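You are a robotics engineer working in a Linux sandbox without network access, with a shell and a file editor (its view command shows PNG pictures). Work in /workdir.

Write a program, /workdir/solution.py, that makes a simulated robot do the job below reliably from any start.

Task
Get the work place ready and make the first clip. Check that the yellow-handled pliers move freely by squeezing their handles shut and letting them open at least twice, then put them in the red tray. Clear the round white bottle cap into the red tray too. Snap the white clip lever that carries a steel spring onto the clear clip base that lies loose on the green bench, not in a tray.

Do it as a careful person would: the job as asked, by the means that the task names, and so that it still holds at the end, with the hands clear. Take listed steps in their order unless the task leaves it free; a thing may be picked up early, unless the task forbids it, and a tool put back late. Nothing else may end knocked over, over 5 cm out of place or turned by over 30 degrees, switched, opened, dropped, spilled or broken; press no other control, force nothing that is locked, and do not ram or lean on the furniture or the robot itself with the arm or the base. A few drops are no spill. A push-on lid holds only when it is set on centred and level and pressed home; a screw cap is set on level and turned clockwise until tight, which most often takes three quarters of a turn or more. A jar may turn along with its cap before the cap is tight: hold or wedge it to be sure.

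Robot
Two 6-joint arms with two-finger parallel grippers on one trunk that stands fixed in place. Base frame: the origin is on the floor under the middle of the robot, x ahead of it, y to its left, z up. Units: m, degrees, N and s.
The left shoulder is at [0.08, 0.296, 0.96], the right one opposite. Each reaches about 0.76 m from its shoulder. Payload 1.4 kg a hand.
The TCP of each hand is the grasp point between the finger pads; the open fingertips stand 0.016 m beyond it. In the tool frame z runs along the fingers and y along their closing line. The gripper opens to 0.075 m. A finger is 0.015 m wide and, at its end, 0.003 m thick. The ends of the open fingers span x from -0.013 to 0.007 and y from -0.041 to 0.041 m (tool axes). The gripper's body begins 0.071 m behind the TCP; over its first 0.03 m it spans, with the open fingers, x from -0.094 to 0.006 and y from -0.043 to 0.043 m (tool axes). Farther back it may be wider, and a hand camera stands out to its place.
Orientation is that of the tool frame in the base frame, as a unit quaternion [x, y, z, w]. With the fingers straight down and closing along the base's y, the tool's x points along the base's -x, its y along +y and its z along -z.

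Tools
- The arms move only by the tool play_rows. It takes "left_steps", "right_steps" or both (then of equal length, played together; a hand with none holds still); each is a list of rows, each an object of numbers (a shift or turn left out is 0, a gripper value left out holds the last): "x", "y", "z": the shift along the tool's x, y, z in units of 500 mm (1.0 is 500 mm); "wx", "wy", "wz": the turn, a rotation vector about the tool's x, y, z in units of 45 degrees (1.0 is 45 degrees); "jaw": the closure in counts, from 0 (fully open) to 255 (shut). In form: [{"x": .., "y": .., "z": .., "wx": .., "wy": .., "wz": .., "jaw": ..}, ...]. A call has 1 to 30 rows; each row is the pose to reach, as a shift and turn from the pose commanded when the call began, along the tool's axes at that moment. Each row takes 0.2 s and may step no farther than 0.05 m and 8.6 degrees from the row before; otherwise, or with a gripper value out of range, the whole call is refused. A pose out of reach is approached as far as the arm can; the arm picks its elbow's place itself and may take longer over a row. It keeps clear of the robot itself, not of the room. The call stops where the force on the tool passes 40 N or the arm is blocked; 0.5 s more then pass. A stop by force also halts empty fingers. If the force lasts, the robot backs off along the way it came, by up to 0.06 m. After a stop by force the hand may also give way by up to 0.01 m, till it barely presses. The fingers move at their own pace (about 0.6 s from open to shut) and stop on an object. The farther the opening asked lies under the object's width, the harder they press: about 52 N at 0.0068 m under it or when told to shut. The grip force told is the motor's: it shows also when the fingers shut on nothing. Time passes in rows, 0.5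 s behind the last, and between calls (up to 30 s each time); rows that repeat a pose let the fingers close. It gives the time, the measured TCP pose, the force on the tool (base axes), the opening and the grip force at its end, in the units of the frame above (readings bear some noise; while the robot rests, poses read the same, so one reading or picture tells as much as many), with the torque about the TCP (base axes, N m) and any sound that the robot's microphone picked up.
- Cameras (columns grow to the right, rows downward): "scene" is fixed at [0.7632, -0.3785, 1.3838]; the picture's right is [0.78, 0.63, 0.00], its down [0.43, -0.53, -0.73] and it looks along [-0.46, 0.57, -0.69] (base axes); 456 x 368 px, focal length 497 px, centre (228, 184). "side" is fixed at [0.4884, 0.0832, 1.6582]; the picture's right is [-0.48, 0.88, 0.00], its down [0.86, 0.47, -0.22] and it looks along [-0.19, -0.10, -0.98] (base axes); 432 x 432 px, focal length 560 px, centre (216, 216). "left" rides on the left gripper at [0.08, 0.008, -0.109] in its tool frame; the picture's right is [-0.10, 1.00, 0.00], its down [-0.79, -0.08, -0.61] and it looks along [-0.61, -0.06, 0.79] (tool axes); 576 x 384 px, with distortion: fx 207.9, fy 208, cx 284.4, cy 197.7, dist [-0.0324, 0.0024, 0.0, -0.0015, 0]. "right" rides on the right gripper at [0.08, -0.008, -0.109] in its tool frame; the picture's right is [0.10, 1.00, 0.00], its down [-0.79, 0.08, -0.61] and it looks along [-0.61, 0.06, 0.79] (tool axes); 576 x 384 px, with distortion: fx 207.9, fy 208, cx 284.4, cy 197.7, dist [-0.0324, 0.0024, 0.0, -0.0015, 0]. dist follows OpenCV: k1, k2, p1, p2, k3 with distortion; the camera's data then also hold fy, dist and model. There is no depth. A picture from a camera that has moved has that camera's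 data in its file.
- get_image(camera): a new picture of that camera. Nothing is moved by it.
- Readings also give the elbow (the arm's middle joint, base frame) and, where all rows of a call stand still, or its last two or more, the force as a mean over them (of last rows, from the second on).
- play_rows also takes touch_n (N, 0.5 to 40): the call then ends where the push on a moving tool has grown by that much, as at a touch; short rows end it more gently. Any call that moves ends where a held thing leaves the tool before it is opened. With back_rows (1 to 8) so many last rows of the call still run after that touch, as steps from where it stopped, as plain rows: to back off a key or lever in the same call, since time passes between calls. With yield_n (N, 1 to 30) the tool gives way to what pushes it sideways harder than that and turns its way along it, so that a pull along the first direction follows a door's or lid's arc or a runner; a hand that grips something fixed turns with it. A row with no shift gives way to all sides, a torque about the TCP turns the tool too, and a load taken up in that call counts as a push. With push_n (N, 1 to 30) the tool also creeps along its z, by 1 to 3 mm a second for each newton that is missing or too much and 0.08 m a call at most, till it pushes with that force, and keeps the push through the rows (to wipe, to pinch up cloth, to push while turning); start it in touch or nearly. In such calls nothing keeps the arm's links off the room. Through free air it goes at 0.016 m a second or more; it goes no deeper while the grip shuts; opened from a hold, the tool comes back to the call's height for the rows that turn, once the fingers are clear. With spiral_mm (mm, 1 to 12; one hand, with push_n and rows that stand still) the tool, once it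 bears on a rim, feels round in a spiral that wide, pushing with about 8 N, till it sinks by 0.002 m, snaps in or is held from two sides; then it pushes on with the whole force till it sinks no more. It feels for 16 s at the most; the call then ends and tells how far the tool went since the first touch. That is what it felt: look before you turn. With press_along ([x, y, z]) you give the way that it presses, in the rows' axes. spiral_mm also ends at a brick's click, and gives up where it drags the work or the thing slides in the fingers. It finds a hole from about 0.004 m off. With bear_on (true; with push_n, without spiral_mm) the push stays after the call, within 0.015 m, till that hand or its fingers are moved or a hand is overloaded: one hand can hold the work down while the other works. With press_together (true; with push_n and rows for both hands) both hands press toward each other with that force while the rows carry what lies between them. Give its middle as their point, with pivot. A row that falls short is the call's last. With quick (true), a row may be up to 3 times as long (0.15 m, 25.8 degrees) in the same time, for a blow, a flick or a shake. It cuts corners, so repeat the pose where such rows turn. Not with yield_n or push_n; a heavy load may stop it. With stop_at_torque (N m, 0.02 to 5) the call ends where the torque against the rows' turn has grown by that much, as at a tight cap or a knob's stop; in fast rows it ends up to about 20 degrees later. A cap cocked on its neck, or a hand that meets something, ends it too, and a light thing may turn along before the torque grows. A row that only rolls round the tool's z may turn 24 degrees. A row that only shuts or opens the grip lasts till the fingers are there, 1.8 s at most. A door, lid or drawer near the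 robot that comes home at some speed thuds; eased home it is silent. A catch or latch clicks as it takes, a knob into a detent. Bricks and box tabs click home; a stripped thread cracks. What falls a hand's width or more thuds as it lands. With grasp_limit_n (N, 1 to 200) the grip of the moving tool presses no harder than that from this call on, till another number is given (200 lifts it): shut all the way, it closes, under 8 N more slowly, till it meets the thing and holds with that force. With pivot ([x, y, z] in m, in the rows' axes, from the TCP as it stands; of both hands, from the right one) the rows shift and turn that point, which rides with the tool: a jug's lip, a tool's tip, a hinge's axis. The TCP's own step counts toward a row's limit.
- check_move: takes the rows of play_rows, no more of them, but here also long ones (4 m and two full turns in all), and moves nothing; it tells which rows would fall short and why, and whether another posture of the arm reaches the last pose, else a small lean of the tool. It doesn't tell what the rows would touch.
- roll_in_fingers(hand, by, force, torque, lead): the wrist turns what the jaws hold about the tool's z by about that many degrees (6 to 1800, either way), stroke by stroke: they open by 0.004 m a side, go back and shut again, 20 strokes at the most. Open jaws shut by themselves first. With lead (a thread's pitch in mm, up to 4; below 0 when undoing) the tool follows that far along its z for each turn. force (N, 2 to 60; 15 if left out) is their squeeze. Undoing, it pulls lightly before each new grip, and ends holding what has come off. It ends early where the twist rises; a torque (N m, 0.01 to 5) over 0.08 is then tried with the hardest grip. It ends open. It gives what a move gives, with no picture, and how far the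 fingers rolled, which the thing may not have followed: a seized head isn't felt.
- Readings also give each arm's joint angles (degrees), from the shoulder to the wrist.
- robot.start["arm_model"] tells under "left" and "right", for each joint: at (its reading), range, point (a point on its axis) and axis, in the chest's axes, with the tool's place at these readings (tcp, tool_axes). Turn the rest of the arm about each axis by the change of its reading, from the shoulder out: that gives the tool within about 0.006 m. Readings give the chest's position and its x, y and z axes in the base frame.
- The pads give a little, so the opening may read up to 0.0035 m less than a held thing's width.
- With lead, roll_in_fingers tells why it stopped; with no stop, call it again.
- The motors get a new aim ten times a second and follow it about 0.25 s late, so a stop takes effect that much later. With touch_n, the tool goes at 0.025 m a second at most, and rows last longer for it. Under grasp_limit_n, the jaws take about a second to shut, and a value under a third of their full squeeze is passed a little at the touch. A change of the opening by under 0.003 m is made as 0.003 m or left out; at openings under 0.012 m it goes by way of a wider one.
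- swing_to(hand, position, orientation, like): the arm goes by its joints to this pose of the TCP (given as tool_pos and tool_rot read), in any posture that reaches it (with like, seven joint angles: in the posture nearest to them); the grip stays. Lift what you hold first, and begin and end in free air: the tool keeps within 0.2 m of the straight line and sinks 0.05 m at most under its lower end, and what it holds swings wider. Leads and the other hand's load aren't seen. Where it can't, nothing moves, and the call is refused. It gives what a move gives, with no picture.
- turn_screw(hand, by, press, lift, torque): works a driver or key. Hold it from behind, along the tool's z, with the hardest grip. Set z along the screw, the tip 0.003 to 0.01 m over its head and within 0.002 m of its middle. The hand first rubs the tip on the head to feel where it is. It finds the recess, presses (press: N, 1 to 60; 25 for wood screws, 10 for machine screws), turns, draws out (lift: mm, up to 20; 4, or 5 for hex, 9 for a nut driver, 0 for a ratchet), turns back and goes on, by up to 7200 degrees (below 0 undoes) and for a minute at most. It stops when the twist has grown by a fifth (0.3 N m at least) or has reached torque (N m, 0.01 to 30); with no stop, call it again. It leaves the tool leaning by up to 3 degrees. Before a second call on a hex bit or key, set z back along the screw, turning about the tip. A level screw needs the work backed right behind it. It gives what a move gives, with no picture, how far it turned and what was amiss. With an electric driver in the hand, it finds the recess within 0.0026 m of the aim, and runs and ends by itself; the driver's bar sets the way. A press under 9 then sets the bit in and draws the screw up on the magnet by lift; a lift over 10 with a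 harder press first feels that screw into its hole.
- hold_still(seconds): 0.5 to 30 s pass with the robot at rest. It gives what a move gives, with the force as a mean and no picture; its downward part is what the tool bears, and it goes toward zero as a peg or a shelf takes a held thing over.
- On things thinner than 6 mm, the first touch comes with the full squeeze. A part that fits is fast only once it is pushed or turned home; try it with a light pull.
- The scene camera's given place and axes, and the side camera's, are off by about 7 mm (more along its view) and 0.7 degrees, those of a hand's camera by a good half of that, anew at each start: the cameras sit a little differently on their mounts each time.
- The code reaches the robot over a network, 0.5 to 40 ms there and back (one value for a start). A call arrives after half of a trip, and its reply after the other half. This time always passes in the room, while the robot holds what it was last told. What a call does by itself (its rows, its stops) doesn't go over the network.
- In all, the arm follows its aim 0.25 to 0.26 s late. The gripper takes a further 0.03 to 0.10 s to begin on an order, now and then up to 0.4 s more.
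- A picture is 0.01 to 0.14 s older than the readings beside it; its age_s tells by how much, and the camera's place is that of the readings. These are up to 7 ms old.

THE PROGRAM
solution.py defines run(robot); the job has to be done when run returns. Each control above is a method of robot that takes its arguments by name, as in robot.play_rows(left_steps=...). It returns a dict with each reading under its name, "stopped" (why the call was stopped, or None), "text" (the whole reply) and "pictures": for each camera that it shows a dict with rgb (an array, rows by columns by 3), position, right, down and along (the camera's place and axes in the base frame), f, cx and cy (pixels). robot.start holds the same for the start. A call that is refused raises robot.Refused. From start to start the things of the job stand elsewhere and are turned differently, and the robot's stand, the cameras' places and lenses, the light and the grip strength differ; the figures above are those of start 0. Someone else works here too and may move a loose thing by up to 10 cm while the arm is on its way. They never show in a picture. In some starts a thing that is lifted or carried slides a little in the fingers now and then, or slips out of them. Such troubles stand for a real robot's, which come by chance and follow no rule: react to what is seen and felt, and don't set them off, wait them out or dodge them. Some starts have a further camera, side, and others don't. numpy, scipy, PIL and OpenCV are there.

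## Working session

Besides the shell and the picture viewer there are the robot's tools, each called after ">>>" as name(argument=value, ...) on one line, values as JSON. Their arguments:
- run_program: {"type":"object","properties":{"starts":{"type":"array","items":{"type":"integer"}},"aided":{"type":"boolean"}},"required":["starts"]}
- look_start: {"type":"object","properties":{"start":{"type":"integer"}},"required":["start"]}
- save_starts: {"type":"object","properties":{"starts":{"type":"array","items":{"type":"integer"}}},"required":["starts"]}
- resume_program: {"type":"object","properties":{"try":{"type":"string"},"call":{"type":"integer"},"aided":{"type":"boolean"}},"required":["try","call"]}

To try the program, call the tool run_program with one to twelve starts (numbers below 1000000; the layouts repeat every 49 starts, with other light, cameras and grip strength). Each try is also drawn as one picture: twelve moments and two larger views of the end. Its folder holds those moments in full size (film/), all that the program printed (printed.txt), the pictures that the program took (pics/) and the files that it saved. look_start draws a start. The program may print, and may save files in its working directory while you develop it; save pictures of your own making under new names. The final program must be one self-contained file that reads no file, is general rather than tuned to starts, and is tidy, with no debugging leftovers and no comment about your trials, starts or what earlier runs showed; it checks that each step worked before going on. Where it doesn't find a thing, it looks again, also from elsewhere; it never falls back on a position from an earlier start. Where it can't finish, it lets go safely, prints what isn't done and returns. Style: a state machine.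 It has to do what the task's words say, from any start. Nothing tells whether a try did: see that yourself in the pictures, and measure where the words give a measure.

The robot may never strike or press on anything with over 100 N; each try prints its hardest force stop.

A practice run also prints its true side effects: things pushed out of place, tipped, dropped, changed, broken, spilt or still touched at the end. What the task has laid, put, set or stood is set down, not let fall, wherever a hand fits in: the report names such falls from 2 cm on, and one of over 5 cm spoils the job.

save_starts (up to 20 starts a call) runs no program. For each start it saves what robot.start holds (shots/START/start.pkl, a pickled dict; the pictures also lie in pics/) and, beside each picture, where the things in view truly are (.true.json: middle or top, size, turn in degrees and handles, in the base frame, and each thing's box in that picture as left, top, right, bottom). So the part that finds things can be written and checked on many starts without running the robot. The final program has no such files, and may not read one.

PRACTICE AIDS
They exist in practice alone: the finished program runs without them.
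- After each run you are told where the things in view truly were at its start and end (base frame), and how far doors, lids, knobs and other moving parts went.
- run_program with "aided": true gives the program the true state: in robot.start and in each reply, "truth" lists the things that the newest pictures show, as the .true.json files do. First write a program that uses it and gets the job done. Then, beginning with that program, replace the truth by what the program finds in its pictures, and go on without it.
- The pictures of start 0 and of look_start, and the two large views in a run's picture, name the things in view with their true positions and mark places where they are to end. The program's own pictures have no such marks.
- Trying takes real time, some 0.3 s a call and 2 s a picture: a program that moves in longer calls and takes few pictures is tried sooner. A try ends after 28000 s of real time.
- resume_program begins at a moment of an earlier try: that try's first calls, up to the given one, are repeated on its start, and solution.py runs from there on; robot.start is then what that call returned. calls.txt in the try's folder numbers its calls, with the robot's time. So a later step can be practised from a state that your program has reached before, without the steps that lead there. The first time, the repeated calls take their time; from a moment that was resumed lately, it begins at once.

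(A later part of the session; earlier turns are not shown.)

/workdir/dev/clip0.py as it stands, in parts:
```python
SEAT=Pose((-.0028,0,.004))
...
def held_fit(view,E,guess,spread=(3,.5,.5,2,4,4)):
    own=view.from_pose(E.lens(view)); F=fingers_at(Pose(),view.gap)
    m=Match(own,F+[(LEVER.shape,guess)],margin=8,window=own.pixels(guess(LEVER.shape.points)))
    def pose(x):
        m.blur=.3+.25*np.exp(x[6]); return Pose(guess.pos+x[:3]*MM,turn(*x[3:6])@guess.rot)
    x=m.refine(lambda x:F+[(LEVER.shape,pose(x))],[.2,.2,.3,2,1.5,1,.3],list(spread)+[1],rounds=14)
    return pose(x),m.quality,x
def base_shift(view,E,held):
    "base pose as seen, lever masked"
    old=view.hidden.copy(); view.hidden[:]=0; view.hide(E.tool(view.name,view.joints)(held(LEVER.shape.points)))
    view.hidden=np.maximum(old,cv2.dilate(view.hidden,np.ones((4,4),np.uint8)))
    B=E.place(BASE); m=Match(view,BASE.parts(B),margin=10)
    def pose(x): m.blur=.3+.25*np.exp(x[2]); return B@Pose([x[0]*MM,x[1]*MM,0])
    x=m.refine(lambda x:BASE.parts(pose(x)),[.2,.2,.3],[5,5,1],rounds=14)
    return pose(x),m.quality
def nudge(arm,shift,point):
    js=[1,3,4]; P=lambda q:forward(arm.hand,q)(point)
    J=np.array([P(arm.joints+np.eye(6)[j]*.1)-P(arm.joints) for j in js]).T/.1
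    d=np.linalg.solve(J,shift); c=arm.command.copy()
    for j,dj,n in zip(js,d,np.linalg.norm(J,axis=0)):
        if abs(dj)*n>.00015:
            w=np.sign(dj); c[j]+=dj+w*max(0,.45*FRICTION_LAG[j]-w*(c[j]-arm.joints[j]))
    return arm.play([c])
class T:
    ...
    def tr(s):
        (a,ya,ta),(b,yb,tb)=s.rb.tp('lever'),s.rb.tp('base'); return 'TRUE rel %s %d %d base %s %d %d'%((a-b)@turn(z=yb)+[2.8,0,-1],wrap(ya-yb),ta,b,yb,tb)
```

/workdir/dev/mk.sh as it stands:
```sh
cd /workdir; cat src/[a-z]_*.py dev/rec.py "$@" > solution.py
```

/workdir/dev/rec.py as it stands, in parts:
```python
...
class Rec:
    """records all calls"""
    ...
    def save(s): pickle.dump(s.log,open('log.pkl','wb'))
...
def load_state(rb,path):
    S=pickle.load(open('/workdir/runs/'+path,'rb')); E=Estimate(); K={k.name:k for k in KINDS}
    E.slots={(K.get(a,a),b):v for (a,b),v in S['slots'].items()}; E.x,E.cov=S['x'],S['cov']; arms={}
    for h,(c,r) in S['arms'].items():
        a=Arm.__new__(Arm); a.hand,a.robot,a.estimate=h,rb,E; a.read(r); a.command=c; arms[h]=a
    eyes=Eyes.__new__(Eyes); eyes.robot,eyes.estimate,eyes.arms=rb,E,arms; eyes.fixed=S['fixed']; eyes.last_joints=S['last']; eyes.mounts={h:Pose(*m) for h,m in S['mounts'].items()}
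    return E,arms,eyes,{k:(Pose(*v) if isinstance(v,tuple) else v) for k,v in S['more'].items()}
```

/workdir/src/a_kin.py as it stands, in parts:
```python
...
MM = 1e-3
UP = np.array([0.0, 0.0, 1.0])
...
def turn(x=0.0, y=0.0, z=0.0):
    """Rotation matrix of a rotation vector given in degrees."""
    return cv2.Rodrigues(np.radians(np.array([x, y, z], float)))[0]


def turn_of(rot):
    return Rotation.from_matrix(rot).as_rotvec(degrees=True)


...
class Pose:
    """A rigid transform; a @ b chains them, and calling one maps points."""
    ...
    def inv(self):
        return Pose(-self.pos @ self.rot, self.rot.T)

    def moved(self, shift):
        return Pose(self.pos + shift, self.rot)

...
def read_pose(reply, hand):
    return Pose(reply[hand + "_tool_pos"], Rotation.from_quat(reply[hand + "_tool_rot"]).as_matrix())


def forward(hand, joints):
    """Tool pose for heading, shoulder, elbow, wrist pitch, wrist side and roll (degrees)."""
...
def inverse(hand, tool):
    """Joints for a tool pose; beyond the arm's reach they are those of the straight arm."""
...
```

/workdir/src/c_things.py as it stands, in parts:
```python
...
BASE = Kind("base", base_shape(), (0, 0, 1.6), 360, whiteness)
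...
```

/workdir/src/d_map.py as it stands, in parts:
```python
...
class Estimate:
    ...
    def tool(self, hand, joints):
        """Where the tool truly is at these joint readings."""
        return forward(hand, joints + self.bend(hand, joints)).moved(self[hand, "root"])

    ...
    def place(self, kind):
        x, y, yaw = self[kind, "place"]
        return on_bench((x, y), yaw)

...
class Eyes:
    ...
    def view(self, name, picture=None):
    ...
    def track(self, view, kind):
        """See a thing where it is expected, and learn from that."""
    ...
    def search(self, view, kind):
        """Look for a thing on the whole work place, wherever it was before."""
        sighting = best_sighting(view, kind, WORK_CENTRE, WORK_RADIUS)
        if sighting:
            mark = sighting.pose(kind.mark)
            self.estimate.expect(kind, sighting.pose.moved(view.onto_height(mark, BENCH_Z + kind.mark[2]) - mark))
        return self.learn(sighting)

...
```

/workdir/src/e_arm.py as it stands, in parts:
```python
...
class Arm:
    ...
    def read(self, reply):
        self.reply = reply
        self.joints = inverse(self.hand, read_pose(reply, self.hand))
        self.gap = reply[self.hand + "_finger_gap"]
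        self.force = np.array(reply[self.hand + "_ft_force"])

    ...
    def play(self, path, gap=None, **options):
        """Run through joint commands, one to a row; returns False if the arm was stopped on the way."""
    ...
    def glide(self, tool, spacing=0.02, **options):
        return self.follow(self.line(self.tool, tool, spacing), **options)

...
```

View /workdir/runs/009_start9/film.png

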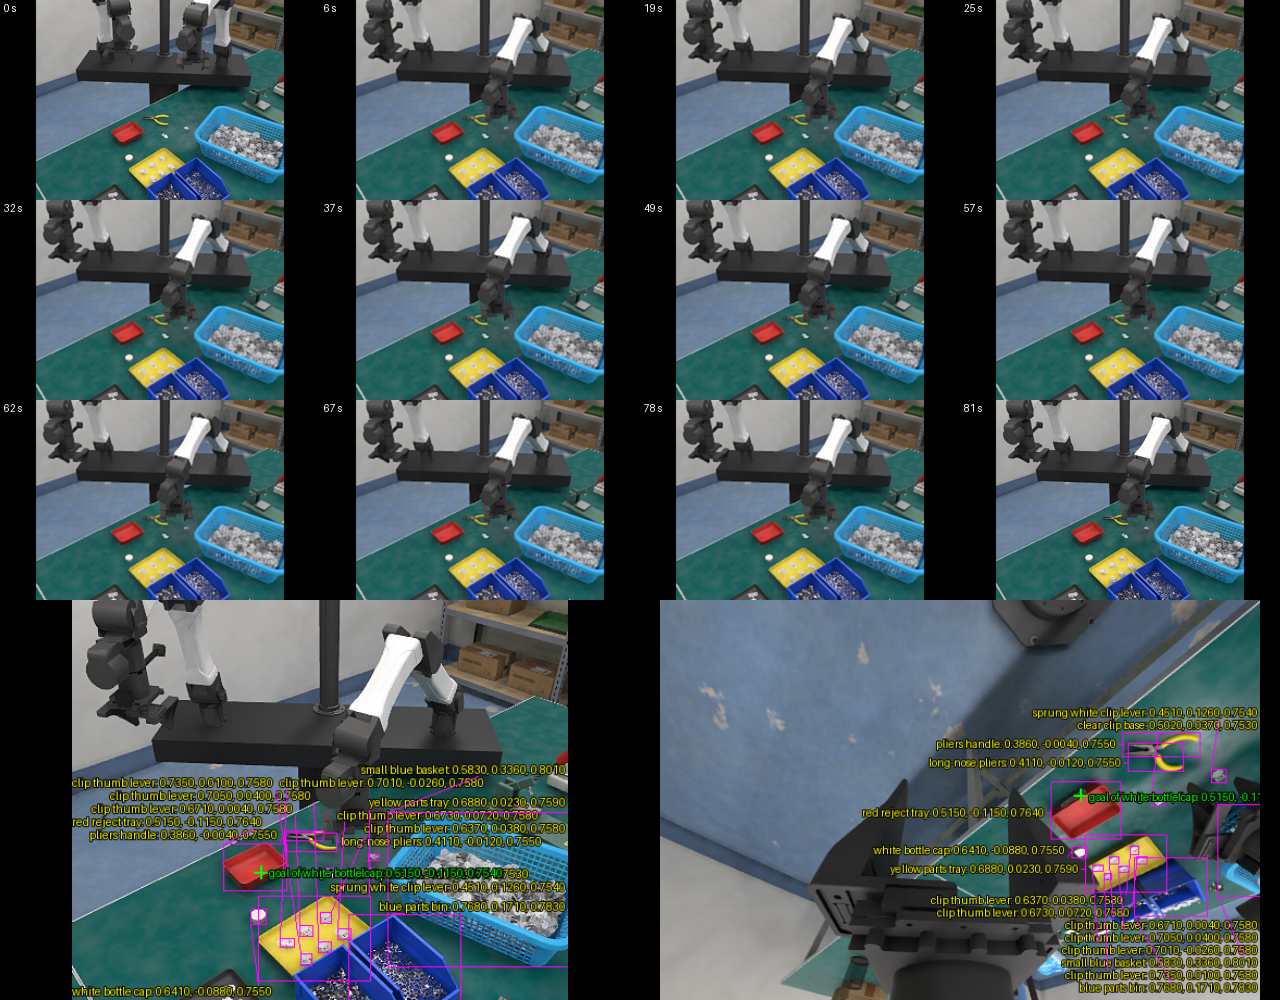

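```bash
cd /workdir && cat dev/e1.py; tail -25 runs/004_start0/printed.txt | cut -c1-220; python - <<'EOF'
import pickle
L=pickle.load(open('/workdir/runs/004_start0/log.pkl','rb'))
for i,(n,k,r) in enumerate(L):
    T={t['name']:t for t in r.get('truth',[])}
    if 'pliers handle' in T and n=='get_image': print(i,T['pliers handle'],T.get('long-nose pliers'))
EOF
```

```text
def run(robot):
    b=Bot(robot)
    try:
        print(type(robot.start['truth']), str(robot.start['truth'])[:600])
        lev=np.array([0.486,0.161,0.754]); base=np.array([0.523,0.104,0.753])
        r=b.go('left',lev+[0,0,0.10],down(0))
        print(r['text']); print(r.keys())
        r=b.pic('left'); print(r['text']); print(r.keys())
        b.go('left',lev+[0,0,0.04],down(45)); b.pic('left')
        b.go('left',lev+[0,0,0.04],down(-45)); b.pic('left')
        b.go('left',base+[0,0,0.04],down(0)); b.pic('left')
        b.go('left',base+[0,0,0.04],down(-90)); b.pic('left')
        b.rel('left',jaw=255,n=4); b.pic('left'); b.pic('scene')
        b.rel('left',jaw=170,n=4); b.pic('left')
    finally:
        b.save()
left_grip_force: 0.1
left_joint angles: [16.4, 56.0, 0.0, 50.7, 73.4, 90.1, 16.3]
left_elbow: [0.2891, 0.2319, 1.1081]
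right_tool_pos: [0.2616, -0.0736, 1.0159]
right_tool_rot: [-0.002, 1.0, 0.002, -0.003]
right_ft_force: [0.4, -0.3, 0.1]
right_torque: [-0.01, 0.0, -0.04]
right_finger_gap: 0.075
right_grip_force: 0.0
right_joint angles: [42.5, 14.4, 0.0, 80.1, 85.5, 89.7, 42.4]
right_elbow: [0.123, -0.2421, 1.2159]
left joints allow a turn about the tool's z of: [140.0, -100.0]
chest position: [-0.0001, 0.0001, 0.9598]
chest axes: [[1.0, 0.0, 0.0], [0.0, 1.0, 0.0], [0.0, 0.0, 1.0]]
dict_keys(['stopped', 'text', 'time', 'left_tool_pos', 'left_tool_rot', 'left_ft_force', 'left_torque', 'left_finger_gap', 'left_grip_force', 'left_joint angles', 'left_elbow', 'right_tool_pos', 'right_tool_rot', 'right_
taken
dict_keys(['stopped', 'text', 'taken', 'truth', 'pictures'])
go left err mm [13.1 -6.3 10.8] deg [ 0.4 -3.1 -1.2] None [5.3, -3.9, 4.5] [] 4.4
go left err mm [ 9.  -6.1 10.5] deg [-0.4 -3.3 -0.7] None [-0.4, -4.3, 8.7] [] 5.1
go left err mm [-22.8  13.  -17.3] deg [0.8 6.4 2.4] None [5.0, -1.5, -0.2] [] 8.2
go left err mm [ -7.8   1.1 -14.8] deg [-0.1  1.9  0.2] None [-3.2, 1.2, -1.3] [] 8.9
go left err mm [-1.8 11.7 14.9] deg [ -0.9  -2.9 -11.4] None [-5.9, 3.2, 1.1] [] 10.4
go left err mm [-8.1 13.  -1.1] deg [ -0.3  -0.5 -10.6] None [0.7, -0.2, -1.6] [] 11.2
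go left err mm [-6.8 12.2  2.9] deg [-1.4 -0.7 76.2] None [4.2, -1.0, -2.6] [] 11.9
go left err mm [-5.5  9.7  5.6] deg [-1.8 -0.9 64.9] None [1.3, -0.4, 0.0] [] 12.8
3 {'name': 'pliers handle', 'centre': [0.382, 0.122, 0.755], 'handles': [[0.36, 0.137, 0.755]], 'moves': 'turns', 'axis': [0.0, 0.0, -1.0], 'pivot': [0.402, 0.11, 0.755], 'now': -0.0, 'shut_open': [0.0, 18.0]} {'name': 'long-nose pliers', 'centre': [0.407, 0.129, 0.755], 'size': [0.12, 0.047, 0.01], 'yaw': 118.0, 'tilt': 0, 'foot_top_z': [0.75, 0.76]}
6 {'name': 'pliers handle', 'centre': [0.437, 0.104, 0.755], 'handles': [[0.441, 0.13, 0.755]], 'moves': 'turns', 'axis': [0.0, 0.0, -1.0], 'pivot': [0.432, 0.081, 0.755], 'now': -0.0, 'shut_open': [0.0, 18.0]} {'name': 'long-nose pliers', 'centre': [0.452, 0.084, 0.755], 'size': [0.12, 0.047, 0.01], 'yaw': 51.0, 'tilt': 0, 'foot_top_z': [0.75, 0.76]}
9 {'name': 'pliers handle', 'centre': [0.437, 0.104, 0.755], 'handles': [[0.441, 0.13, 0.755]], 'moves': 'turns', 'axis': [0.0, 0.0, -1.0], 'pivot': [0.432, 0.081, 0.755], 'now': -0.0, 'shut_open': [0.0, 18.0]} {'name': 'long-nose pliers', 'centre': [0.452, 0.084, 0.755], 'size': [0.12, 0.047, 0.01], 'yaw': 51.0, 'tilt': 0, 'foot_top_z': [0.75, 0.76]}
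12 {'name': 'pliers handle', 'centre': [0.437, 0.104, 0.755], 'handles': [[0.441, 0.13, 0.755]], 'moves': 'turns', 'axis': [0.0, 0.0, -1.0], 'pivot': [0.432, 0.081, 0.755], 'now': -0.0, 'shut_open': [0.0, 18.0]} {'name': 'long-nose pliers', 'centre': [0.452, 0.084, 0.755], 'size': [0.12, 0.047, 0.01], 'yaw': 51.0, 'tilt': 0, 'foot_top_z': [0.75, 0.76]}
15 {'name': 'pliers handle', 'centre': [0.437, 0.104, 0.755], 'handles': [[0.441, 0.13, 0.755]], 'moves': 'turns', 'axis': [0.0, 0.0, -1.0], 'pivot': [0.432, 0.081, 0.755], 'now': -0.0, 'shut_open': [0.0, 18.0]} {'name': 'long-nose pliers', 'centre': [0.452, 0.084, 0.755], 'size': [0.12, 0.047, 0.01], 'yaw': 51.0, 'tilt': 0, 'foot_top_z': [0.75, 0.76]}
17 {'name': 'pliers handle', 'centre': [0.437, 0.104, 0.755], 'handles': [[0.441, 0.13, 0.755]], 'moves': 'turns', 'axis': [0.0, 0.0, -1.0], 'pivot': [0.432, 0.081, 0.755], 'now': -0.0, 'shut_open': [0.0, 18.0]} {'name': 'long-nose pliers', 'centre': [0.452, 0.084, 0.755], 'size': [0.12, 0.047, 0.01], 'yaw': 51.0, 'tilt': 0, 'foot_top_z': [0.75, 0.76]}
18 {'name': 'pliers handle', 'centre': [0.437, 0.104, 0.755], 'handles': [[0.441, 0.13, 0.755]], 'moves': 'turns', 'axis': [0.0, 0.0, -1.0], 'pivot': [0.432, 0.081, 0.755], 'now': -0.0, 'shut_open': [0.0, 18.0]} {'name': 'long-nose pliers', 'centre': [0.452, 0.084, 0.755], 'size': [0.12, 0.047, 0.01], 'yaw': 51.0, 'tilt': 0, 'foot_top_z': [0.75, 0.76]}
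20 {'name': 'pliers handle', 'centre': [0.437, 0.104, 0.755], 'handles': [[0.441, 0.13, 0.755]], 'moves': 'turns', 'axis': [0.0, 0.0, -1.0], 'pivot': [0.432, 0.081, 0.755], 'now': -0.0, 'shut_open': [0.0, 18.0]} {'name': 'long-nose pliers', 'centre': [0.452, 0.084, 0.755], 'size': [0.12, 0.047, 0.01], 'yaw': 51.0, 'tilt': 0, 'foot_top_z': [0.75, 0.76]}
```

```bash
cd /workdir && cat > dev/t.py <<'EOF'
exec(open('/workdir/dev/load.py').read())
L=pickle.load(open('runs/021_start3/log.pkl','rb')); S=pickle.load(open('runs/020_start3/state_down.pkl','rb'))
cmd=forward('left',S['arms']['left'][0])
for n,k,r in L:
    if n!='play_rows': continue
    s=k['left_steps'][-1]; cmd=cmd@Pose(np.array([s['x'],s['y'],s['z']])*.5,turn(s['wx']*45,s['wy']*45,s['wz']*45))
    q=inverse('left',read_pose(r,'left')); P=forward('left',q)
    J=np.array([np.r_[forward('left',q+np.eye(6)[j]*.01).pos-P.pos,np.radians(turn_of(forward('left',q+np.eye(6)[j]*.01).rot@P.rot.T))] for j in range(6)])/np.radians(.01)
    tau=-J@np.r_[r['left_ft_force'],r['left_torque']]; lead=inverse('left',cmd)-q
    print(lead,tau,tau/np.radians(lead))
EOF
python dev/t.py | tail -7
cat >> dev/clip0.py <<'EOF'
STIFF=np.radians([80,80,80,10,10,10])
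def press(arm,at,force,point):
    P=lambda q:forward(arm.hand,q)(point)
    J=np.array([P(at+np.eye(6)[j]*.1)-P(at) for j in range(6)])/np.radians(.1)
    goal=arm.joints+(J@(-force*UP))/STIFF
    return arm.play([arm.command+(goal-arm.command)*s for s in (.33,.67,1)])
EOF
cat > dev/s8.py <<'EOF'
def run(robot):
    rb=Rec(robot); E,arms,eyes,M=load_state(rb,'019_start3/state_behind.pkl'); L=arms['left']; t=T(rb,E,L)
    HINGE=np.array([-.0013,0,0])
    try:
        v=eyes.view('left'); guess=Pose([.0058,0,.0127],turn(x=180)@turn(y=-5.9))
        held,q,x=held_fit(v,E,guess,(3,.3,.3,.3,.3,1))
        def over(dx,dy,h): return (E.place(BASE)@Pose([dx,dy,h])@SEAT)@held.inv()
        def rel(say=''):
            v=eyes.view('left'); B,q=base_shift(v,E,held); r=(B@SEAT).inv()@L.tool@held
            e=r(HINGE)-HINGE
            if say: print(say,'rel',e*1000,'F',L.force,t.tr())
            return e,B
        for dx,dy in OFFS:
            g=over(-.028,0,.010); L.glide(g); v=eyes.view('left'); eyes.track(v,BASE) or eyes.search(v,BASE)
            h2,q,x=held_fit(v,E,held,(3,.3,.3,.3,.3,1)); held=h2
            g=over(dx*MM,dy*MM,.009); L.glide(g,spacing=.005); h=7
            for i in range(25):
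                e,B=rel(); 
                if np.hypot(*(e[:2]*1000-[dx,dy]))<.5:
                    if e[2]<.0042 or L.force[2]>3.5: break
                    h=e[2]*1000-1.5
                nudge(L,B.rot@((np.array([dx,dy,h])*MM-e)*.6),held(HINGE))
            rel('try %g %g it %d'%(dx,dy,i)); at=L.joints
            for f in (5,9,13,17,21):
                press(L,at,f,held(HINGE)); snap='heard' in L.reply['text']
                if snap or f in(9,21): rel('   %d %s'%(f,snap))
                if snap: return
            press(L,at,2,held(HINGE)); L.glide(L.tool.moved(.009*UP),spacing=.003)
    finally:
        rb.save()
EOF
echo "OFFS=[(2.4,0),(1.8,0),(1.2,0),(.6,0)]" > dev/o.py; sh dev/mk.sh dev/clip0.py dev/o.py dev/s8.py
```

```text
[-0.06  3.99  1.15 -3.8  -0.14  0.04] [ 0.21  4.33  0.73 -1.63  0.1   0.07] [-195.59   62.24   36.51   24.58  -43.02   85.33]
[-0.03  4.42  1.23 -4.2  -0.19  0.01] [-0.23  4.61  0.51 -1.95 -0.08  0.13] [444.68  59.75  23.79  26.55  23.55 545.88]
[-0.08  4.65  1.51 -4.83 -0.13  0.07] [ 0.38  5.03  0.63 -2.1   0.2   0.05] [-258.76   61.87   23.82   24.95  -87.18   39.43]
[-0.08  5.14  1.46 -5.15 -0.19  0.06] [-0.21  5.94  1.6  -1.65  0.01  0.09] [159.83  66.17  62.9   18.31  -2.19  83.36]
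[ 0.02  5.42  1.86 -5.93 -0.14  0.09] [-0.1   5.99  1.01 -2.21  0.07  0.09] [-335.42   63.3    31.2    21.32  -29.22   56.03]
[-0.04  5.86  1.97 -6.48 -0.13  0.15] [ 0.01  6.38  1.37 -2.08  0.12  0.03] [-12.37  62.47  40.01  18.43 -51.7    9.86]
[-0.1   6.12  2.37 -7.26 -0.07  0.19] [-0.43  8.62  3.6  -1.13  0.08 -0.03] [244.33  80.69  87.16   8.91 -64.72  -9.19]
```

>>> resume_program(try="019_start3", call=30, aided=true)

```text
start 3: the program ran to its end; ended at 152 s after 208 calls; force stops 0; side effects: lever is still touched; picture: runs/022_start3/film.png
truly, at the start (base frame, m): pliers handle middle [0.347, 0.143, 0.755], turned to -0.0 degrees (shut 0.0, open 18.0); long-nose pliers middle [0.325, 0.157, 0.755], turned -109.0 degrees; reject tray top [0.491, -0.026, 0.754], turned -140.0 degrees; white bottle cap middle [0.576, -0.099, 0.755], turned -50.0 degrees; clear clip base middle [0.419, 0.057, 0.753], turned 157.0 degrees; sprung white clip lever middle [0.416, 0.161, 0.754], turned -135.0 degrees; red reject tray middle [0.491, -0.026, 0.764], turned -140.0 degrees; press lever middle [0.277, 0.531, 0.911], turned to -0.0 degrees (shut 0.0, open 42.0); small blue basket middle [0.548, 0.371, 0.801], turned 151.0 degrees; clip thumb lever middle [0.601, 0.073, 0.758], turned to -0.0 degrees (shut 0.0, open 8.0); spring press middle [0.281, 0.536, 0.789], turned 135.0 degrees; clip thumb lever middle [0.638, 0.107, 0.758], turned to -0.0 degrees (shut 0.0, open 8.0); finished spring clip middle [0.636, 0.105, 0.757], turned -132.0 degrees
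truly, at the end (base frame, m): pliers handle middle [0.347, 0.143, 0.755], turned to -0.0 degrees (shut 0.0, open 18.0); long-nose pliers middle [0.325, 0.157, 0.755], turned -109.0 degrees; reject tray top [0.491, -0.026, 0.754], turned -140.0 degrees; white bottle cap middle [0.576, -0.099, 0.755], turned -50.0 degrees; clear clip base middle [0.403, 0.068, 0.753], turned 123.0 degrees; steel clip spring middle [0.414, 0.06, 0.766], turned 144.0 degrees; sprung white clip lever middle [0.41, 0.063, 0.767], turned 144.0 degrees; red reject tray middle [0.491, -0.026, 0.764], turned -140.0 degrees; finished spring clip middle [0.599, 0.072, 0.757], turned -159.0 degrees; clip thumb lever middle [0.601, 0.073, 0.758], turned to -0.0 degrees (shut 0.0, open 8.0); finished spring clip middle [0.634, 0.037, 0.757], turned -127.0 degrees; clip thumb lever middle [0.635, 0.039, 0.758], turned to -0.0 degrees (shut 0.0, open 8.0); finished spring clip middle [0.636, 0.105, 0.757], turned -132.0 degrees; clip thumb lever middle [0.638, 0.107, 0.758], turned to -0.0 degrees (shut 0.0, open 8.0); yellow parts tray middle [0.653, 0.059, 0.759], turned 135.0 degrees; finished spring clip middle [0.668, 0.073, 0.757], turned -138.0 degrees
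truly, parts that move: pliers handle turns from 0 (shut) to 18 (open) degrees: -0 at the start, -0 to -0 on the way, -0 at the end; press lever turns from 0 (shut) to 42 (open) degrees: -0 at the start, -0 to -0 on the way, -0 at the end; clip thumb lever turns from 0 (shut) to 8 (open) degrees: -0 at the start, -0 to -0 on the way, -0 at the end; clip thumb lever turns from 0 (shut) to 8 (open) degrees: -0 at the start, -0 to -0 on the way, -0 at the end; clip thumb lever turns from 0 (shut) to 8 (open) degrees: -0 at the start, -0 to -0 on the way, -0 at the end; clip thumb lever turns from 0 (shut) to 8 (open) degrees: -0 at the start, -0 to -0 on the way, -0 at the end; clip thumb lever turns from 0 (shut) to 8 (open) degrees: -0 at the start, -0 to -0 on the way, -0 at the end
try 2.4 0 it 24 rel [2.36 0.76 3.95] F [-0.7  0.8  3.3] TRUE rel [2.8 0.  3. ] 2 3 base [419.  58. 754.] 157 3
   9 False rel [1.56 0.85 2.31] F [-2.4  2.7  7.7] TRUE rel [2.8 0.  4. ] 2 3 base [419.  58. 753.] 157 3
   21 False rel [ 7.7  -6.44 -3.09] F [-2.1  1.3 19.5] TRUE rel [3.71 0.41 3.  ] 2 14 base [419.  59. 753.] 156 1
try 1.8 0 it 23 rel [1.97 0.8  3.56] F [-1.5  1.2  2.6] TRUE rel [-4.41 -0.04  5.  ] 14 13 base [414.  62. 753.] 146 2
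   9 False rel [1.12 0.76 1.59] F [ 2.1 -0.8  7.4] TRUE rel [-3.85 -0.87  4.  ] 14 11 base [414.  62. 753.] 146 1
   21 False rel [ 2.84 -2.67 -2.93] F [ 1.9 -1.3 20.6] TRUE rel [-3.85 -0.87  4.  ] 14 1 base [414.  62. 753.] 146 0
try 1.2 0 it 15 rel [0.87 0.27 6.02] F [-2.1  0.4  5.2] TRUE rel [ 3.48 -0.73  9.  ] 11 2 base [409.  65. 754.] 137 1
   9 False rel [ 3.55 -0.08  5.26] F [ 2.2 -1.2  8.4] TRUE rel [ 3.48 -0.73  9.  ] 11 2 base [409.  65. 754.] 137 1
   21 False rel [6.83 0.21 2.5 ] F [ 0.8 -0.5 20.3] TRUE rel [ 3.48 -0.73  8.  ] 11 1 base [409.  65. 754.] 137 2
try 0.6 0 it 13 rel [0.37 0.12 4.  ] F [ 2.7 -0.7  0.6] TRUE rel [-5.21 -3.15  5.  ] 21 2 base [403.  68. 754.] 123 0
   9 False rel [ 2.   -0.47  2.27] F [ 3.7 -2.6  9.1] TRUE rel [-5.21 -3.15  5.  ] 21 2 base [403.  68. 754.] 123 0
   21 False rel [ 0.37 -0.18 -0.76] F [ 0.2 -1.6 20.2] TRUE rel [-5.21 -3.15  5.  ] 21 2 base [403.  68. 754.] 123 1
```

```bash
cd /workdir && python - <<'EOF'
s=open('/workdir/dev/s8.py').read()
a=s.index('            g=over(dx*MM'); b=s.index("            rel('try")
s=s[:a]+'''            g=over(dx*MM,dy*MM,.010); L.glide(g,spacing=.005); h=8; log=[]
            for i in range(30):
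                e,B=rel(); log.append(e*1000); off=np.hypot(*(e[:2]*1000-[dx,dy]))
                if off<.6 and (e[2]<.0038 or L.force[2]>3.5): break
                h=e[2]*1000-1.8 if off<.4 or (off<.8 and e[2]>.006) else max(5.5,min(h,e[2]*1000))
                nudge(L,B.rot@((np.array([dx,dy,h])*MM-e)*.6),held(HINGE))
            print(np.array(log).T.round(1))
'''+s[b:]
s=s.replace("(5,9,13,17,21)","(5,9,12,15,18)").replace("f in(9,21)","f in(12,18)")
open('/workdir/dev/s8.py','w').write(s)
EOF
echo "OFFS=[(1.3,0)]" > dev/o.py; sh dev/mk.sh dev/clip0.py dev/o.py dev/s8.py
```

```text
(no output)
```

>>> resume_program(try="019_start3", call=30, aided=true)

```text
start 3: the program ran to its end; ended at 71 s after 74 calls; force stops 0; side effects: lever is still touched; picture: runs/023_start3/film.png
truly, at the start (base frame, m): pliers handle middle [0.347, 0.143, 0.755], turned to -0.0 degrees (shut 0.0, open 18.0); long-nose pliers middle [0.325, 0.157, 0.755], turned -109.0 degrees; reject tray top [0.491, -0.026, 0.754], turned -140.0 degrees; white bottle cap middle [0.576, -0.099, 0.755], turned -50.0 degrees; clear clip base middle [0.419, 0.057, 0.753], turned 157.0 degrees; sprung white clip lever middle [0.416, 0.161, 0.754], turned -135.0 degrees; red reject tray middle [0.491, -0.026, 0.764], turned -140.0 degrees; press lever middle [0.277, 0.531, 0.911], turned to -0.0 degrees (shut 0.0, open 42.0); small blue basket middle [0.548, 0.371, 0.801], turned 151.0 degrees; clip thumb lever middle [0.601, 0.073, 0.758], turned to -0.0 degrees (shut 0.0, open 8.0); spring press middle [0.281, 0.536, 0.789], turned 135.0 degrees; clip thumb lever middle [0.638, 0.107, 0.758], turned to -0.0 degrees (shut 0.0, open 8.0); finished spring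 clip middle [0.636, 0.105, 0.757], turned -132.0 degrees
truly, at the end (base frame, m): pliers handle middle [0.347, 0.143, 0.755], turned to -0.0 degrees (shut 0.0, open 18.0); long-nose pliers middle [0.325, 0.157, 0.755], turned -109.0 degrees; reject tray top [0.491, -0.026, 0.754], turned -140.0 degrees; white bottle cap middle [0.576, -0.099, 0.755], turned -50.0 degrees; clear clip base middle [0.418, 0.057, 0.753], turned 157.0 degrees; steel clip spring middle [0.424, 0.056, 0.763], turned 159.0 degrees; sprung white clip lever middle [0.419, 0.058, 0.763], turned 159.0 degrees; red reject tray middle [0.491, -0.026, 0.764], turned -140.0 degrees; clip thumb lever middle [0.601, 0.073, 0.758], turned to -0.0 degrees (shut 0.0, open 8.0); finished spring clip middle [0.634, 0.037, 0.757], turned -127.0 degrees; clip thumb lever middle [0.635, 0.039, 0.758], turned to -0.0 degrees (shut 0.0, open 8.0); finished spring clip middle [0.636, 0.105, 0.757], turned -132.0 degrees; clip thumb lever middle [0.638, 0.107, 0.758], turned to -0.0 degrees (shut 0.0, open 8.0); yellow parts tray middle [0.653, 0.059, 0.759], turned 135.0 degrees; clip thumb lever middle [0.666, 0.009, 0.758], turned to -0.0 degrees (shut 0.0, open 8.0); clip thumb lever middle [0.67, 0.075, 0.758], turned to -0.0 degrees (shut 0.0, open 8.0)
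truly, parts that move: pliers handle turns from 0 (shut) to 18 (open) degrees: -0 at the start, -0 to -0 on the way, -0 at the end; press lever turns from 0 (shut) to 42 (open) degrees: -0 at the start, -0 to -0 on the way, -0 at the end; clip thumb lever turns from 0 (shut) to 8 (open) degrees: -0 at the start, -0 to -0 on the way, -0 at the end; clip thumb lever turns from 0 (shut) to 8 (open) degrees: -0 at the start, -0 to -0 on the way, -0 at the end; clip thumb lever turns from 0 (shut) to 8 (open) degrees: -0 at the start, -0 to -0 on the way, -0 at the end; clip thumb lever turns from 0 (shut) to 8 (open) degrees: -0 at the start, -0 to -0 on the way, -0 at the end; clip thumb lever turns from 0 (shut) to 8 (open) degrees: -0 at the start, -0 to -0 on the way, -0 at the end
[[ 2.3  2.6  2.6  0.3  0.1  0.7  0.6  0.6  0.6  2.2  2.1  2.1  1.4  1.2  0.9  2.3  0.8  0.8  1.   3.   3.   0.6  1.6  1.9  2.   0.1  0.1  3.1  1.9  0.8]
 [ 0.2 -0.3 -0.3  0.2  0.2  0.3  0.2  0.2  0.2 -0.  -0.  -0.   0.2  0.2  0.4  0.1  0.5  0.5  0.5 -0.6 -0.2  0.3  0.1 -0.   0.3  0.6  0.7 -0.5 -0.1  0.1]
 [ 9.   5.9  6.   5.9  6.   6.2  5.9  5.9  5.8  6.1  5.9  6.   5.3  5.2  4.5  5.5  4.8  4.9  5.2  5.2  5.2  4.8  5.   4.3  4.8  5.2  4.7  5.   4.9  5.1]]
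try 1.3 0 it 29 rel [1.02 0.09 5.52] F [ 3.7 -2.7 -1.3] TRUE rel [0.57 0.14 5.  ] 3 3 base [419.  57. 753.] 157 0
   12 False rel [-0.36 -0.26  0.79] F [ 5.5 -4.5 10.3] TRUE rel [ 1.88 -0.39  4.  ] 2 2 base [419.  57. 753.] 157 2
   18 False rel [-1.51 -0.26 -2.21] F [ 1.2 -0.9 17. ] TRUE rel [ 0.96 -0.78  3.  ] 2 9 base [418.  57. 753.] 157 1
```

```bash
cd /workdir && echo "OFFS=[(-1.3,1.0)]" > dev/o.py; sh dev/mk.sh dev/clip0.py dev/o.py dev/s8.py
```

```text
(no output)
```

>>> resume_program(try="019_start3", call=30, aided=true)

```text
start 3: the program ran to its end; ended at 71 s after 74 calls; force stops 0; side effects: lever is still touched; picture: runs/024_start3/film.png
truly, at the start (base frame, m): pliers handle middle [0.347, 0.143, 0.755], turned to -0.0 degrees (shut 0.0, open 18.0); long-nose pliers middle [0.325, 0.157, 0.755], turned -109.0 degrees; reject tray top [0.491, -0.026, 0.754], turned -140.0 degrees; white bottle cap middle [0.576, -0.099, 0.755], turned -50.0 degrees; clear clip base middle [0.419, 0.057, 0.753], turned 157.0 degrees; sprung white clip lever middle [0.416, 0.161, 0.754], turned -135.0 degrees; red reject tray middle [0.491, -0.026, 0.764], turned -140.0 degrees; press lever middle [0.277, 0.531, 0.911], turned to -0.0 degrees (shut 0.0, open 42.0); small blue basket middle [0.548, 0.371, 0.801], turned 151.0 degrees; clip thumb lever middle [0.601, 0.073, 0.758], turned to -0.0 degrees (shut 0.0, open 8.0); spring press middle [0.281, 0.536, 0.789], turned 135.0 degrees; clip thumb lever middle [0.638, 0.107, 0.758], turned to -0.0 degrees (shut 0.0, open 8.0); finished spring clip middle [0.636, 0.105, 0.757], turned -132.0 degrees
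truly, at the end (base frame, m): pliers handle middle [0.347, 0.143, 0.755], turned to -0.0 degrees (shut 0.0, open 18.0); long-nose pliers middle [0.325, 0.157, 0.755], turned -109.0 degrees; reject tray top [0.491, -0.026, 0.754], turned -140.0 degrees; white bottle cap middle [0.576, -0.099, 0.755], turned -50.0 degrees; clear clip base middle [0.418, 0.057, 0.753], turned 158.0 degrees; steel clip spring middle [0.424, 0.055, 0.762], turned 158.0 degrees; sprung white clip lever middle [0.42, 0.057, 0.763], turned 158.0 degrees; red reject tray middle [0.491, -0.026, 0.764], turned -140.0 degrees; clip thumb lever middle [0.601, 0.073, 0.758], turned to -0.0 degrees (shut 0.0, open 8.0); finished spring clip middle [0.634, 0.037, 0.757], turned -127.0 degrees; clip thumb lever middle [0.635, 0.039, 0.758], turned to -0.0 degrees (shut 0.0, open 8.0); finished spring clip middle [0.636, 0.105, 0.757], turned -132.0 degrees; clip thumb lever middle [0.638, 0.107, 0.758], turned to -0.0 degrees (shut 0.0, open 8.0); yellow parts tray middle [0.653, 0.059, 0.759], turned 135.0 degrees; clip thumb lever middle [0.666, 0.009, 0.758], turned to -0.0 degrees (shut 0.0, open 8.0); finished spring clip middle [0.668, 0.073, 0.757], turned -138.0 degrees
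truly, parts that move: pliers handle turns from 0 (shut) to 18 (open) degrees: -0 at the start, -0 to -0 on the way, -0 at the end; press lever turns from 0 (shut) to 42 (open) degrees: -0 at the start, -0 to -0 on the way, -0 at the end; clip thumb lever turns from 0 (shut) to 8 (open) degrees: -0 at the start, -0 to -0 on the way, -0 at the end; clip thumb lever turns from 0 (shut) to 8 (open) degrees: -0 at the start, -0 to -0 on the way, -0 at the end; clip thumb lever turns from 0 (shut) to 8 (open) degrees: -0 at the start, -0 to -0 on the way, -0 at the end; clip thumb lever turns from 0 (shut) to 8 (open) degrees: -0 at the start, -0 to -0 on the way, -0 at the end; clip thumb lever turns from 0 (shut) to 8 (open) degrees: -0 at the start, -0 to -0 on the way, -0 at the end
[[-0.3 -1.3 -0.  -1.  -0.9 -1.  -1.6 -1.3 -2.2 -2.2 -1.9 -1.9 -2.  -1.9 -1.4 -1.6 -1.7 -1.7 -2.1 -1.2 -1.2 -1.4 -2.8 -1.2 -0.9 -0.4 -0.6 -1.3 -2.4  1.6]
 [ 0.5  1.4  1.1  1.3  1.3  1.2  0.7  1.   1.1  1.4  1.2  1.3  1.3  1.3  1.2  1.3  1.3  1.4  1.2  1.   1.   1.   1.2  1.   0.8  0.8  0.8  1.   1.1  0.2]
 [ 8.9  5.6  4.8  5.   5.2  5.2  4.5  5.3  4.8  6.   5.5  5.4  5.3  5.5  5.5  4.9  4.5  6.3  5.4  5.3  5.2  4.5  4.4  5.4  3.9  5.5  5.3  5.3  3.4  4.7]]
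try -1.3 1 it 29 rel [-0.76  0.57  4.83] F [ 0.8 -0.1 -0.5] TRUE rel [0.57 0.1  5.  ] 3 3 base [419.  56. 753.] 156 0
   12 False rel [-2.56  1.01  0.47] F [ 2.2 -1.8 11.4] TRUE rel [-0.35 -0.31  4.  ] 3 2 base [418.  56. 753.] 156 4
   18 False rel [-3.6   0.77 -2.48] F [ 0.3 -0.3 17. ] TRUE rel [-0.76  0.54  3.  ] 3 4 base [418.  57. 753.] 155 2
```

```bash
cd /workdir && cat > dev/t.py <<'EOF'
exec(open('/workdir/dev/load.py').read())
L=pickle.load(open('runs/023_start3/log.pkl','rb')); S=pickle.load(open('runs/019_start3/state_behind.pkl','rb'))
cmd=forward('left',S['arms']['left'][0]); c0=None
for n,k,r in L[:64]:
    if n!='play_rows': continue
    s=k['left_steps'][-1]; cmd=cmd@Pose(np.array([s['x'],s['y'],s['z']])*.5,turn(s['wx']*45,s['wy']*45,s['wz']*45))
    c=inverse('left',cmd); j=np.array(r['left_joint angles']); q=inverse('left',read_pose(r,'left'))
    if len(k['left_steps'])>1: c0=c; print(c,j,q); continue
    print('cmd',(c-c0)[1:5],'ja',j[[1,3,4,5]],'ik',(q-c0)[1:5],'F',r['left_ft_force'])
EOF
python dev/t.py
```

```text
Traceback (most recent call last):
  File "/workdir/dev/t.py", line 9, in <module>
    print('cmd',(c-c0)[1:5],'ja',j[[1,3,4,5]],'ik',(q-c0)[1:5],'F',r['left_ft_force'])
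                 ~^~~
TypeError: unsupported operand type(s) for -: 'float' and 'NoneType'
```

```bash
cd /workdir && sed -i "s/if len(k\['left_steps'\])>1:/if len(k['left_steps'])>1 or c0 is None:/" dev/t.py && python dev/t.py
```

```text
[-32.3   55.09  68.1   48.15  -1.26  18.24] [32.3 56.4  0.  67.2 48.7 88.8 18.2] [-32.3   56.45  67.13  48.75  -1.2   18.22]
[-32.69  48.7   80.07  42.66  -1.85  19.33] [32.6 49.6  0.  79.8 42.8 88.2 18.9] [-32.61  49.53  79.8   42.83  -1.7   18.91]
cmd [ 1.24  0.   -0.18  0.39] ja [49.7 80.3 42.4 88.5] ik [ 1.02  0.19 -0.21  0.44] F [-4.1, 3.9, 1.1]
cmd [ 1.24  0.   -0.51  0.39] ja [49.7 80.3 42.4 88.5] ik [ 1.01  0.18 -0.19  0.44] F [-3.8, 3.2, 0.2]
cmd [ 1.24  0.   -0.7   0.39] ja [49.7 80.3 41.8 88.6] ik [ 0.94  0.26 -0.88  0.37] F [-0.4, -0.1, 0.4]
cmd [ 1.24  0.   -0.56  0.39] ja [49.7 80.3 41.8 88.6] ik [ 1.    0.15 -0.83  0.37] F [1.3, 0.2, 0.4]
cmd [ 1.24  0.   -0.41  0.39] ja [49.7 80.3 41.9 88.5] ik [ 0.97  0.17 -0.71  0.32] F [4.3, -1.4, -0.8]
cmd [ 1.45  0.   -0.41  0.39] ja [49.7 80.3 41.9 88.5] ik [ 1.03  0.11 -0.66  0.42] F [0.1, -0.8, 0.3]
cmd [ 1.48  0.   -0.34  0.39] ja [49.7 80.3 41.9 88.5] ik [ 1.03  0.12 -0.67  0.43] F [2.4, -1.4, -0.2]
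cmd [ 1.52  0.   -0.27  0.39] ja [49.7 80.3 41.9 88.5] ik [ 1.02  0.16 -0.7   0.43] F [-0.4, -0.1, 1.3]
cmd [ 1.55 -0.   -0.2   0.39] ja [49.8 80.1 42.4 88.5] ik [ 1.13 -0.06 -0.08  0.44] F [-2.6, 1.5, 0.8]
cmd [ 1.59  0.   -0.36  0.39] ja [49.9 80.1 42.5 88.5] ik [ 1.16 -0.06 -0.11  0.44] F [-8.2, 5.1, 1.2]
cmd [ 1.61  0.   -0.48  0.39] ja [49.9 80.1 42.4 88.5] ik [ 1.18 -0.13 -0.06  0.44] F [-4.5, 3.2, 1.0]
cmd [ 1.65  0.   -0.61  0.39] ja [49.9 80.  42.2 88.5] ik [ 1.16  0.06 -0.53  0.32] F [-3.7, 1.3, 0.2]
cmd [ 1.79  0.   -0.77  0.39] ja [50.  80.  42.2 88.5] ik [ 1.21 -0.01 -0.51  0.32] F [-2.0, 2.1, 0.8]
cmd [ 1.93  0.   -0.86  0.39] ja [50.  80.  42.  88.5] ik [ 1.41 -0.2  -0.52  0.32] F [2.0, -0.8, 0.0]
cmd [ 0.99  0.   -0.27  0.54] ja [50.  80.  42.3 88.6] ik [ 1.27 -0.16 -0.26  0.38] F [4.9, -3.5, -1.2]
cmd [ 0.99  0.   -0.51  0.6 ] ja [50.  80.  42.  88.6] ik [ 1.28 -0.04 -0.65  0.36] F [-0.7, 0.5, 0.4]
cmd [ 0.88  0.   -0.38  0.68] ja [50.  80.  42.  88.6] ik [ 1.23  0.03 -0.67  0.37] F [1.5, -1.0, -1.2]
cmd [ 0.83  0.   -0.27  0.76] ja [50.  80.  42.  88.6] ik [ 1.24 -0.07 -0.58  0.36] F [1.3, -1.6, -0.4]
cmd [ 0.8   0.   -0.2   0.83] ja [50.  80.  42.6 88.8] ik [ 1.37 -0.26  0.09  0.58] F [-3.4, 1.8, -0.1]
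cmd [ 0.77  0.   -0.42  0.37] ja [50.  80.  42.5 88.6] ik [ 1.31 -0.16 -0.05  0.38] F [-1.3, 1.4, -0.4]
cmd [ 0.74  0.   -0.61  0.37] ja [50.  80.1 41.9 88.6] ik [ 1.31 -0.1  -0.63  0.37] F [1.4, 0.4, -0.2]
cmd [ 0.69  0.   -0.36  0.37] ja [50.  80.  42.4 88.6] ik [ 1.28 -0.05 -0.23  0.43] F [-4.7, 4.3, 0.0]
cmd [ 1.76  0.   -0.5   0.37] ja [50.  80.2 42.1 88.6] ik [ 1.31  0.04 -0.47  0.49] F [-3.6, 1.5, 0.8]
cmd [ 0.88  0.   -0.5   0.37] ja [50.  80.2 42.1 88.6] ik [ 1.22  0.09 -0.58  0.43] F [-0.2, 1.2, -0.6]
cmd [ 0.81  0.   -0.74  0.68] ja [49.9 80.  41.7 88.7] ik [ 1.24 -0.09 -0.88  0.53] F [6.7, -3.7, -2.0]
cmd [ 0.78  0.   -0.55  0.77] ja [49.9 80.1 41.7 88.7] ik [ 1.16  0.18 -1.08  0.53] F [4.5, -1.9, -0.4]
cmd [ 0.71 -0.   -0.32  0.85] ja [49.9 80.1 42.5 88.9] ik [ 1.29 -0.06 -0.13  0.64] F [-0.1, 1.4, -0.5]
cmd [ 0.67  0.   -0.54  0.85] ja [49.9 80.1 42.2 88.9] ik [ 1.19  0.1  -0.56  0.69] F [-0.3, 0.9, -0.9]
cmd [ 0.62  0.   -0.72  0.85] ja [50.  80.1 41.9 88.9] ik [ 1.22 -0.03 -0.71  0.69] F [-2.3, 1.5, -0.7]
```

```bash
cd /workdir && cat > dev/s9.py <<'EOF'
def run(robot):
    rb=Rec(robot); E,arms,eyes,M=load_state(rb,'019_start3/state_behind.pkl'); L=arms['left']; t=T(rb,E,L)
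    HINGE=np.array([-.0013,0,0])
    try:
        v=eyes.view('left'); guess=Pose([.0058,0,.0127],turn(x=180)@turn(y=-5.9))
        held,q,x=held_fit(v,E,guess,(3,.3,.3,.3,.3,1))
        def over(dx,dy,h): return (E.place(BASE)@Pose([dx,dy,h])@SEAT)@held.inv()
        def rel(say=''):
            v=eyes.view('left'); B,q=base_shift(v,E,held); r=(B@SEAT).inv()@L.tool@held
            e=r(HINGE)-HINGE
            if say: print(say,'rel',e*1000,'xc %.2f'%(e[0]*1000+.5*(3.5-e[2]*1000)),'F',L.force,t.tr())
            return e,B
        g=over(-.028,0,.010); L.glide(g); v=eyes.view('left'); eyes.track(v,BASE)
        g=over(.002,0,.010); L.glide(g,spacing=.005)
        for i in range(4):
            e,B=rel(); nudge(L,B.rot@((np.array([3,.2,6])*MM-e)*.6),held(HINGE))
        rel('hover'); press(L,L.joints,4,held(HINGE)); rel('touch');press(L,L.joints,4,held(HINGE)); rel('touch')
        for i in range(12):
            c=forward('left',L.command); L.play([inverse('left',c.moved(B.rot@[-.0004*k,0,0])) for k in (1,2)]); rel('slide')
    finally:
        rb.save()
EOF
sh dev/mk.sh dev/clip0.py dev/s9.py
```

```text
(no output)
```

>>> resume_program(try="019_start3", call=30, aided=true)

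```text
start 3: the program ran to its end; ended at 56 s after 41 calls; force stops 0; side effects: lever is still touched; picture: runs/025_start3/film.png
truly, at the start (base frame, m): pliers handle middle [0.347, 0.143, 0.755], turned to -0.0 degrees (shut 0.0, open 18.0); long-nose pliers middle [0.325, 0.157, 0.755], turned -109.0 degrees; reject tray top [0.491, -0.026, 0.754], turned -140.0 degrees; white bottle cap middle [0.576, -0.099, 0.755], turned -50.0 degrees; clear clip base middle [0.419, 0.057, 0.753], turned 157.0 degrees; sprung white clip lever middle [0.416, 0.161, 0.754], turned -135.0 degrees; red reject tray middle [0.491, -0.026, 0.764], turned -140.0 degrees; press lever middle [0.277, 0.531, 0.911], turned to -0.0 degrees (shut 0.0, open 42.0); small blue basket middle [0.548, 0.371, 0.801], turned 151.0 degrees; clip thumb lever middle [0.601, 0.073, 0.758], turned to -0.0 degrees (shut 0.0, open 8.0); spring press middle [0.281, 0.536, 0.789], turned 135.0 degrees; clip thumb lever middle [0.638, 0.107, 0.758], turned to -0.0 degrees (shut 0.0, open 8.0); finished spring clip middle [0.636, 0.105, 0.757], turned -132.0 degrees
truly, at the end (base frame, m): pliers handle middle [0.347, 0.143, 0.755], turned to -0.0 degrees (shut 0.0, open 18.0); long-nose pliers middle [0.325, 0.157, 0.755], turned -109.0 degrees; reject tray top [0.491, -0.026, 0.754], turned -140.0 degrees; white bottle cap middle [0.576, -0.099, 0.755], turned -50.0 degrees; clear clip base middle [0.42, 0.056, 0.754], turned 157.0 degrees; steel clip spring middle [0.424, 0.055, 0.757], turned 159.0 degrees; sprung white clip lever middle [0.419, 0.056, 0.758], turned 159.0 degrees; red reject tray middle [0.491, -0.026, 0.764], turned -140.0 degrees; clip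 thumb lever middle [0.601, 0.073, 0.758], turned to -0.0 degrees (shut 0.0, open 8.0); finished spring clip middle [0.634, 0.037, 0.757], turned -127.0 degrees; clip thumb lever middle [0.635, 0.039, 0.758], turned to -0.0 degrees (shut 0.0, open 8.0); finished spring clip middle [0.636, 0.105, 0.757], turned -132.0 degrees; clip thumb lever middle [0.638, 0.107, 0.758], turned to -0.0 degrees (shut 0.0, open 8.0); yellow parts tray middle [0.653, 0.059, 0.759], turned 135.0 degrees; clip thumb lever middle [0.666, 0.009, 0.758], turned to -0.0 degrees (shut 0.0, open 8.0); clip thumb lever middle [0.67, 0.075, 0.758], turned to -0.0 degrees (shut 0.0, open 8.0)
truly, parts that move: pliers handle turns from 0 (shut) to 18 (open) degrees: -0 at the start, -0 to -0 on the way, -0 at the end; press lever turns from 0 (shut) to 42 (open) degrees: -0 at the start, -0 to -0 on the way, -0 at the end; clip thumb lever turns from 0 (shut) to 8 (open) degrees: -0 at the start, -0 to -0 on the way, -0 at the end; clip thumb lever turns from 0 (shut) to 8 (open) degrees: -0 at the start, -0 to -0 on the way, -0 at the end; clip thumb lever turns from 0 (shut) to 8 (open) degrees: -0 at the start, -0 to -0 on the way, -0 at the end; clip thumb lever turns from 0 (shut) to 8 (open) degrees: -0 at the start, -0 to -0 on the way, -0 at the end; clip thumb lever turns from 0 (shut) to 8 (open) degrees: -0 at the start, -0 to -0 on the way, -0 at the end
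hover rel [3.41 0.07 5.54] xc 2.39 F [ 3.2 -2.3 -0.7] TRUE rel [3.72 0.39 6.  ] 2 3 base [419.  57. 753.] 157 0
touch rel [3.68 0.18 2.9 ] xc 3.98 F [ 3.6 -2.2  4.5] TRUE rel [4.64 0.78 4.  ] 2 3 base [419.  57. 753.] 157 3
touch rel [3.58 0.18 2.66] xc 3.99 F [-4.2  2.7  4.5] TRUE rel [4.64 0.78 4.  ] 2 3 base [419.  57. 753.] 157 3
slide rel [3.67 0.13 2.86] xc 3.99 F [-2.1  2.   3.2] TRUE rel [4.64 0.78 4.  ] 2 3 base [419.  57. 753.] 157 3
slide rel [3.59 0.2  2.74] xc 3.98 F [-4.1  1.9  4.2] TRUE rel [4.64 0.78 3.  ] 2 3 base [419.  57. 754.] 157 3
slide rel [3.51 0.17 2.74] xc 3.89 F [-4.6  2.9  3.5] TRUE rel [4.64 0.78 3.  ] 2 3 base [419.  57. 754.] 157 3
slide rel [3.5  0.23 2.71] xc 3.89 F [-4.6  1.8  3. ] TRUE rel [ 5.03 -0.14  3.  ] 2 3 base [419.  56. 754.] 157 3
slide rel [3.58 0.21 2.85] xc 3.90 F [0.1 0.5 3.5] TRUE rel [ 4.11 -0.53  3.  ] 2 3 base [419.  56. 754.] 157 3
slide rel [3.58 0.22 2.86] xc 3.90 F [-2.1  1.3  3.9] TRUE rel [ 4.11 -0.53  3.  ] 2 3 base [419.  56. 754.] 157 3
slide rel [3.52 0.21 2.76] xc 3.89 F [-4.2  2.   4. ] TRUE rel [ 4.11 -0.53  3.  ] 2 3 base [419.  56. 754.] 157 3
slide rel [3.53 0.19 2.8 ] xc 3.88 F [-5.5  2.7  4. ] TRUE rel [ 5.03 -0.14  3.  ] 2 3 base [420.  56. 754.] 157 3
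slide rel [3.51 0.2  2.78] xc 3.87 F [-5.   2.8  3.3] TRUE rel [ 5.03 -0.14  3.  ] 2 3 base [420.  56. 754.] 157 3
slide rel [3.54 0.17 2.85] xc 3.86 F [-5.5  3.   4.1] TRUE rel [ 5.03 -0.14  3.  ] 2 3 base [420.  56. 754.] 157 3
slide rel [3.59 0.23 2.9 ] xc 3.89 F [-5.3  3.   3.4] TRUE rel [4.64 0.78 3.  ] 2 4 base [420.  56. 754.] 157 3
slide rel [3.58 0.25 2.9 ] xc 3.89 F [-4.4  3.4  4.7] TRUE rel [3.72 0.39 3.  ] 2 4 base [420.  56. 754.] 157 3
```

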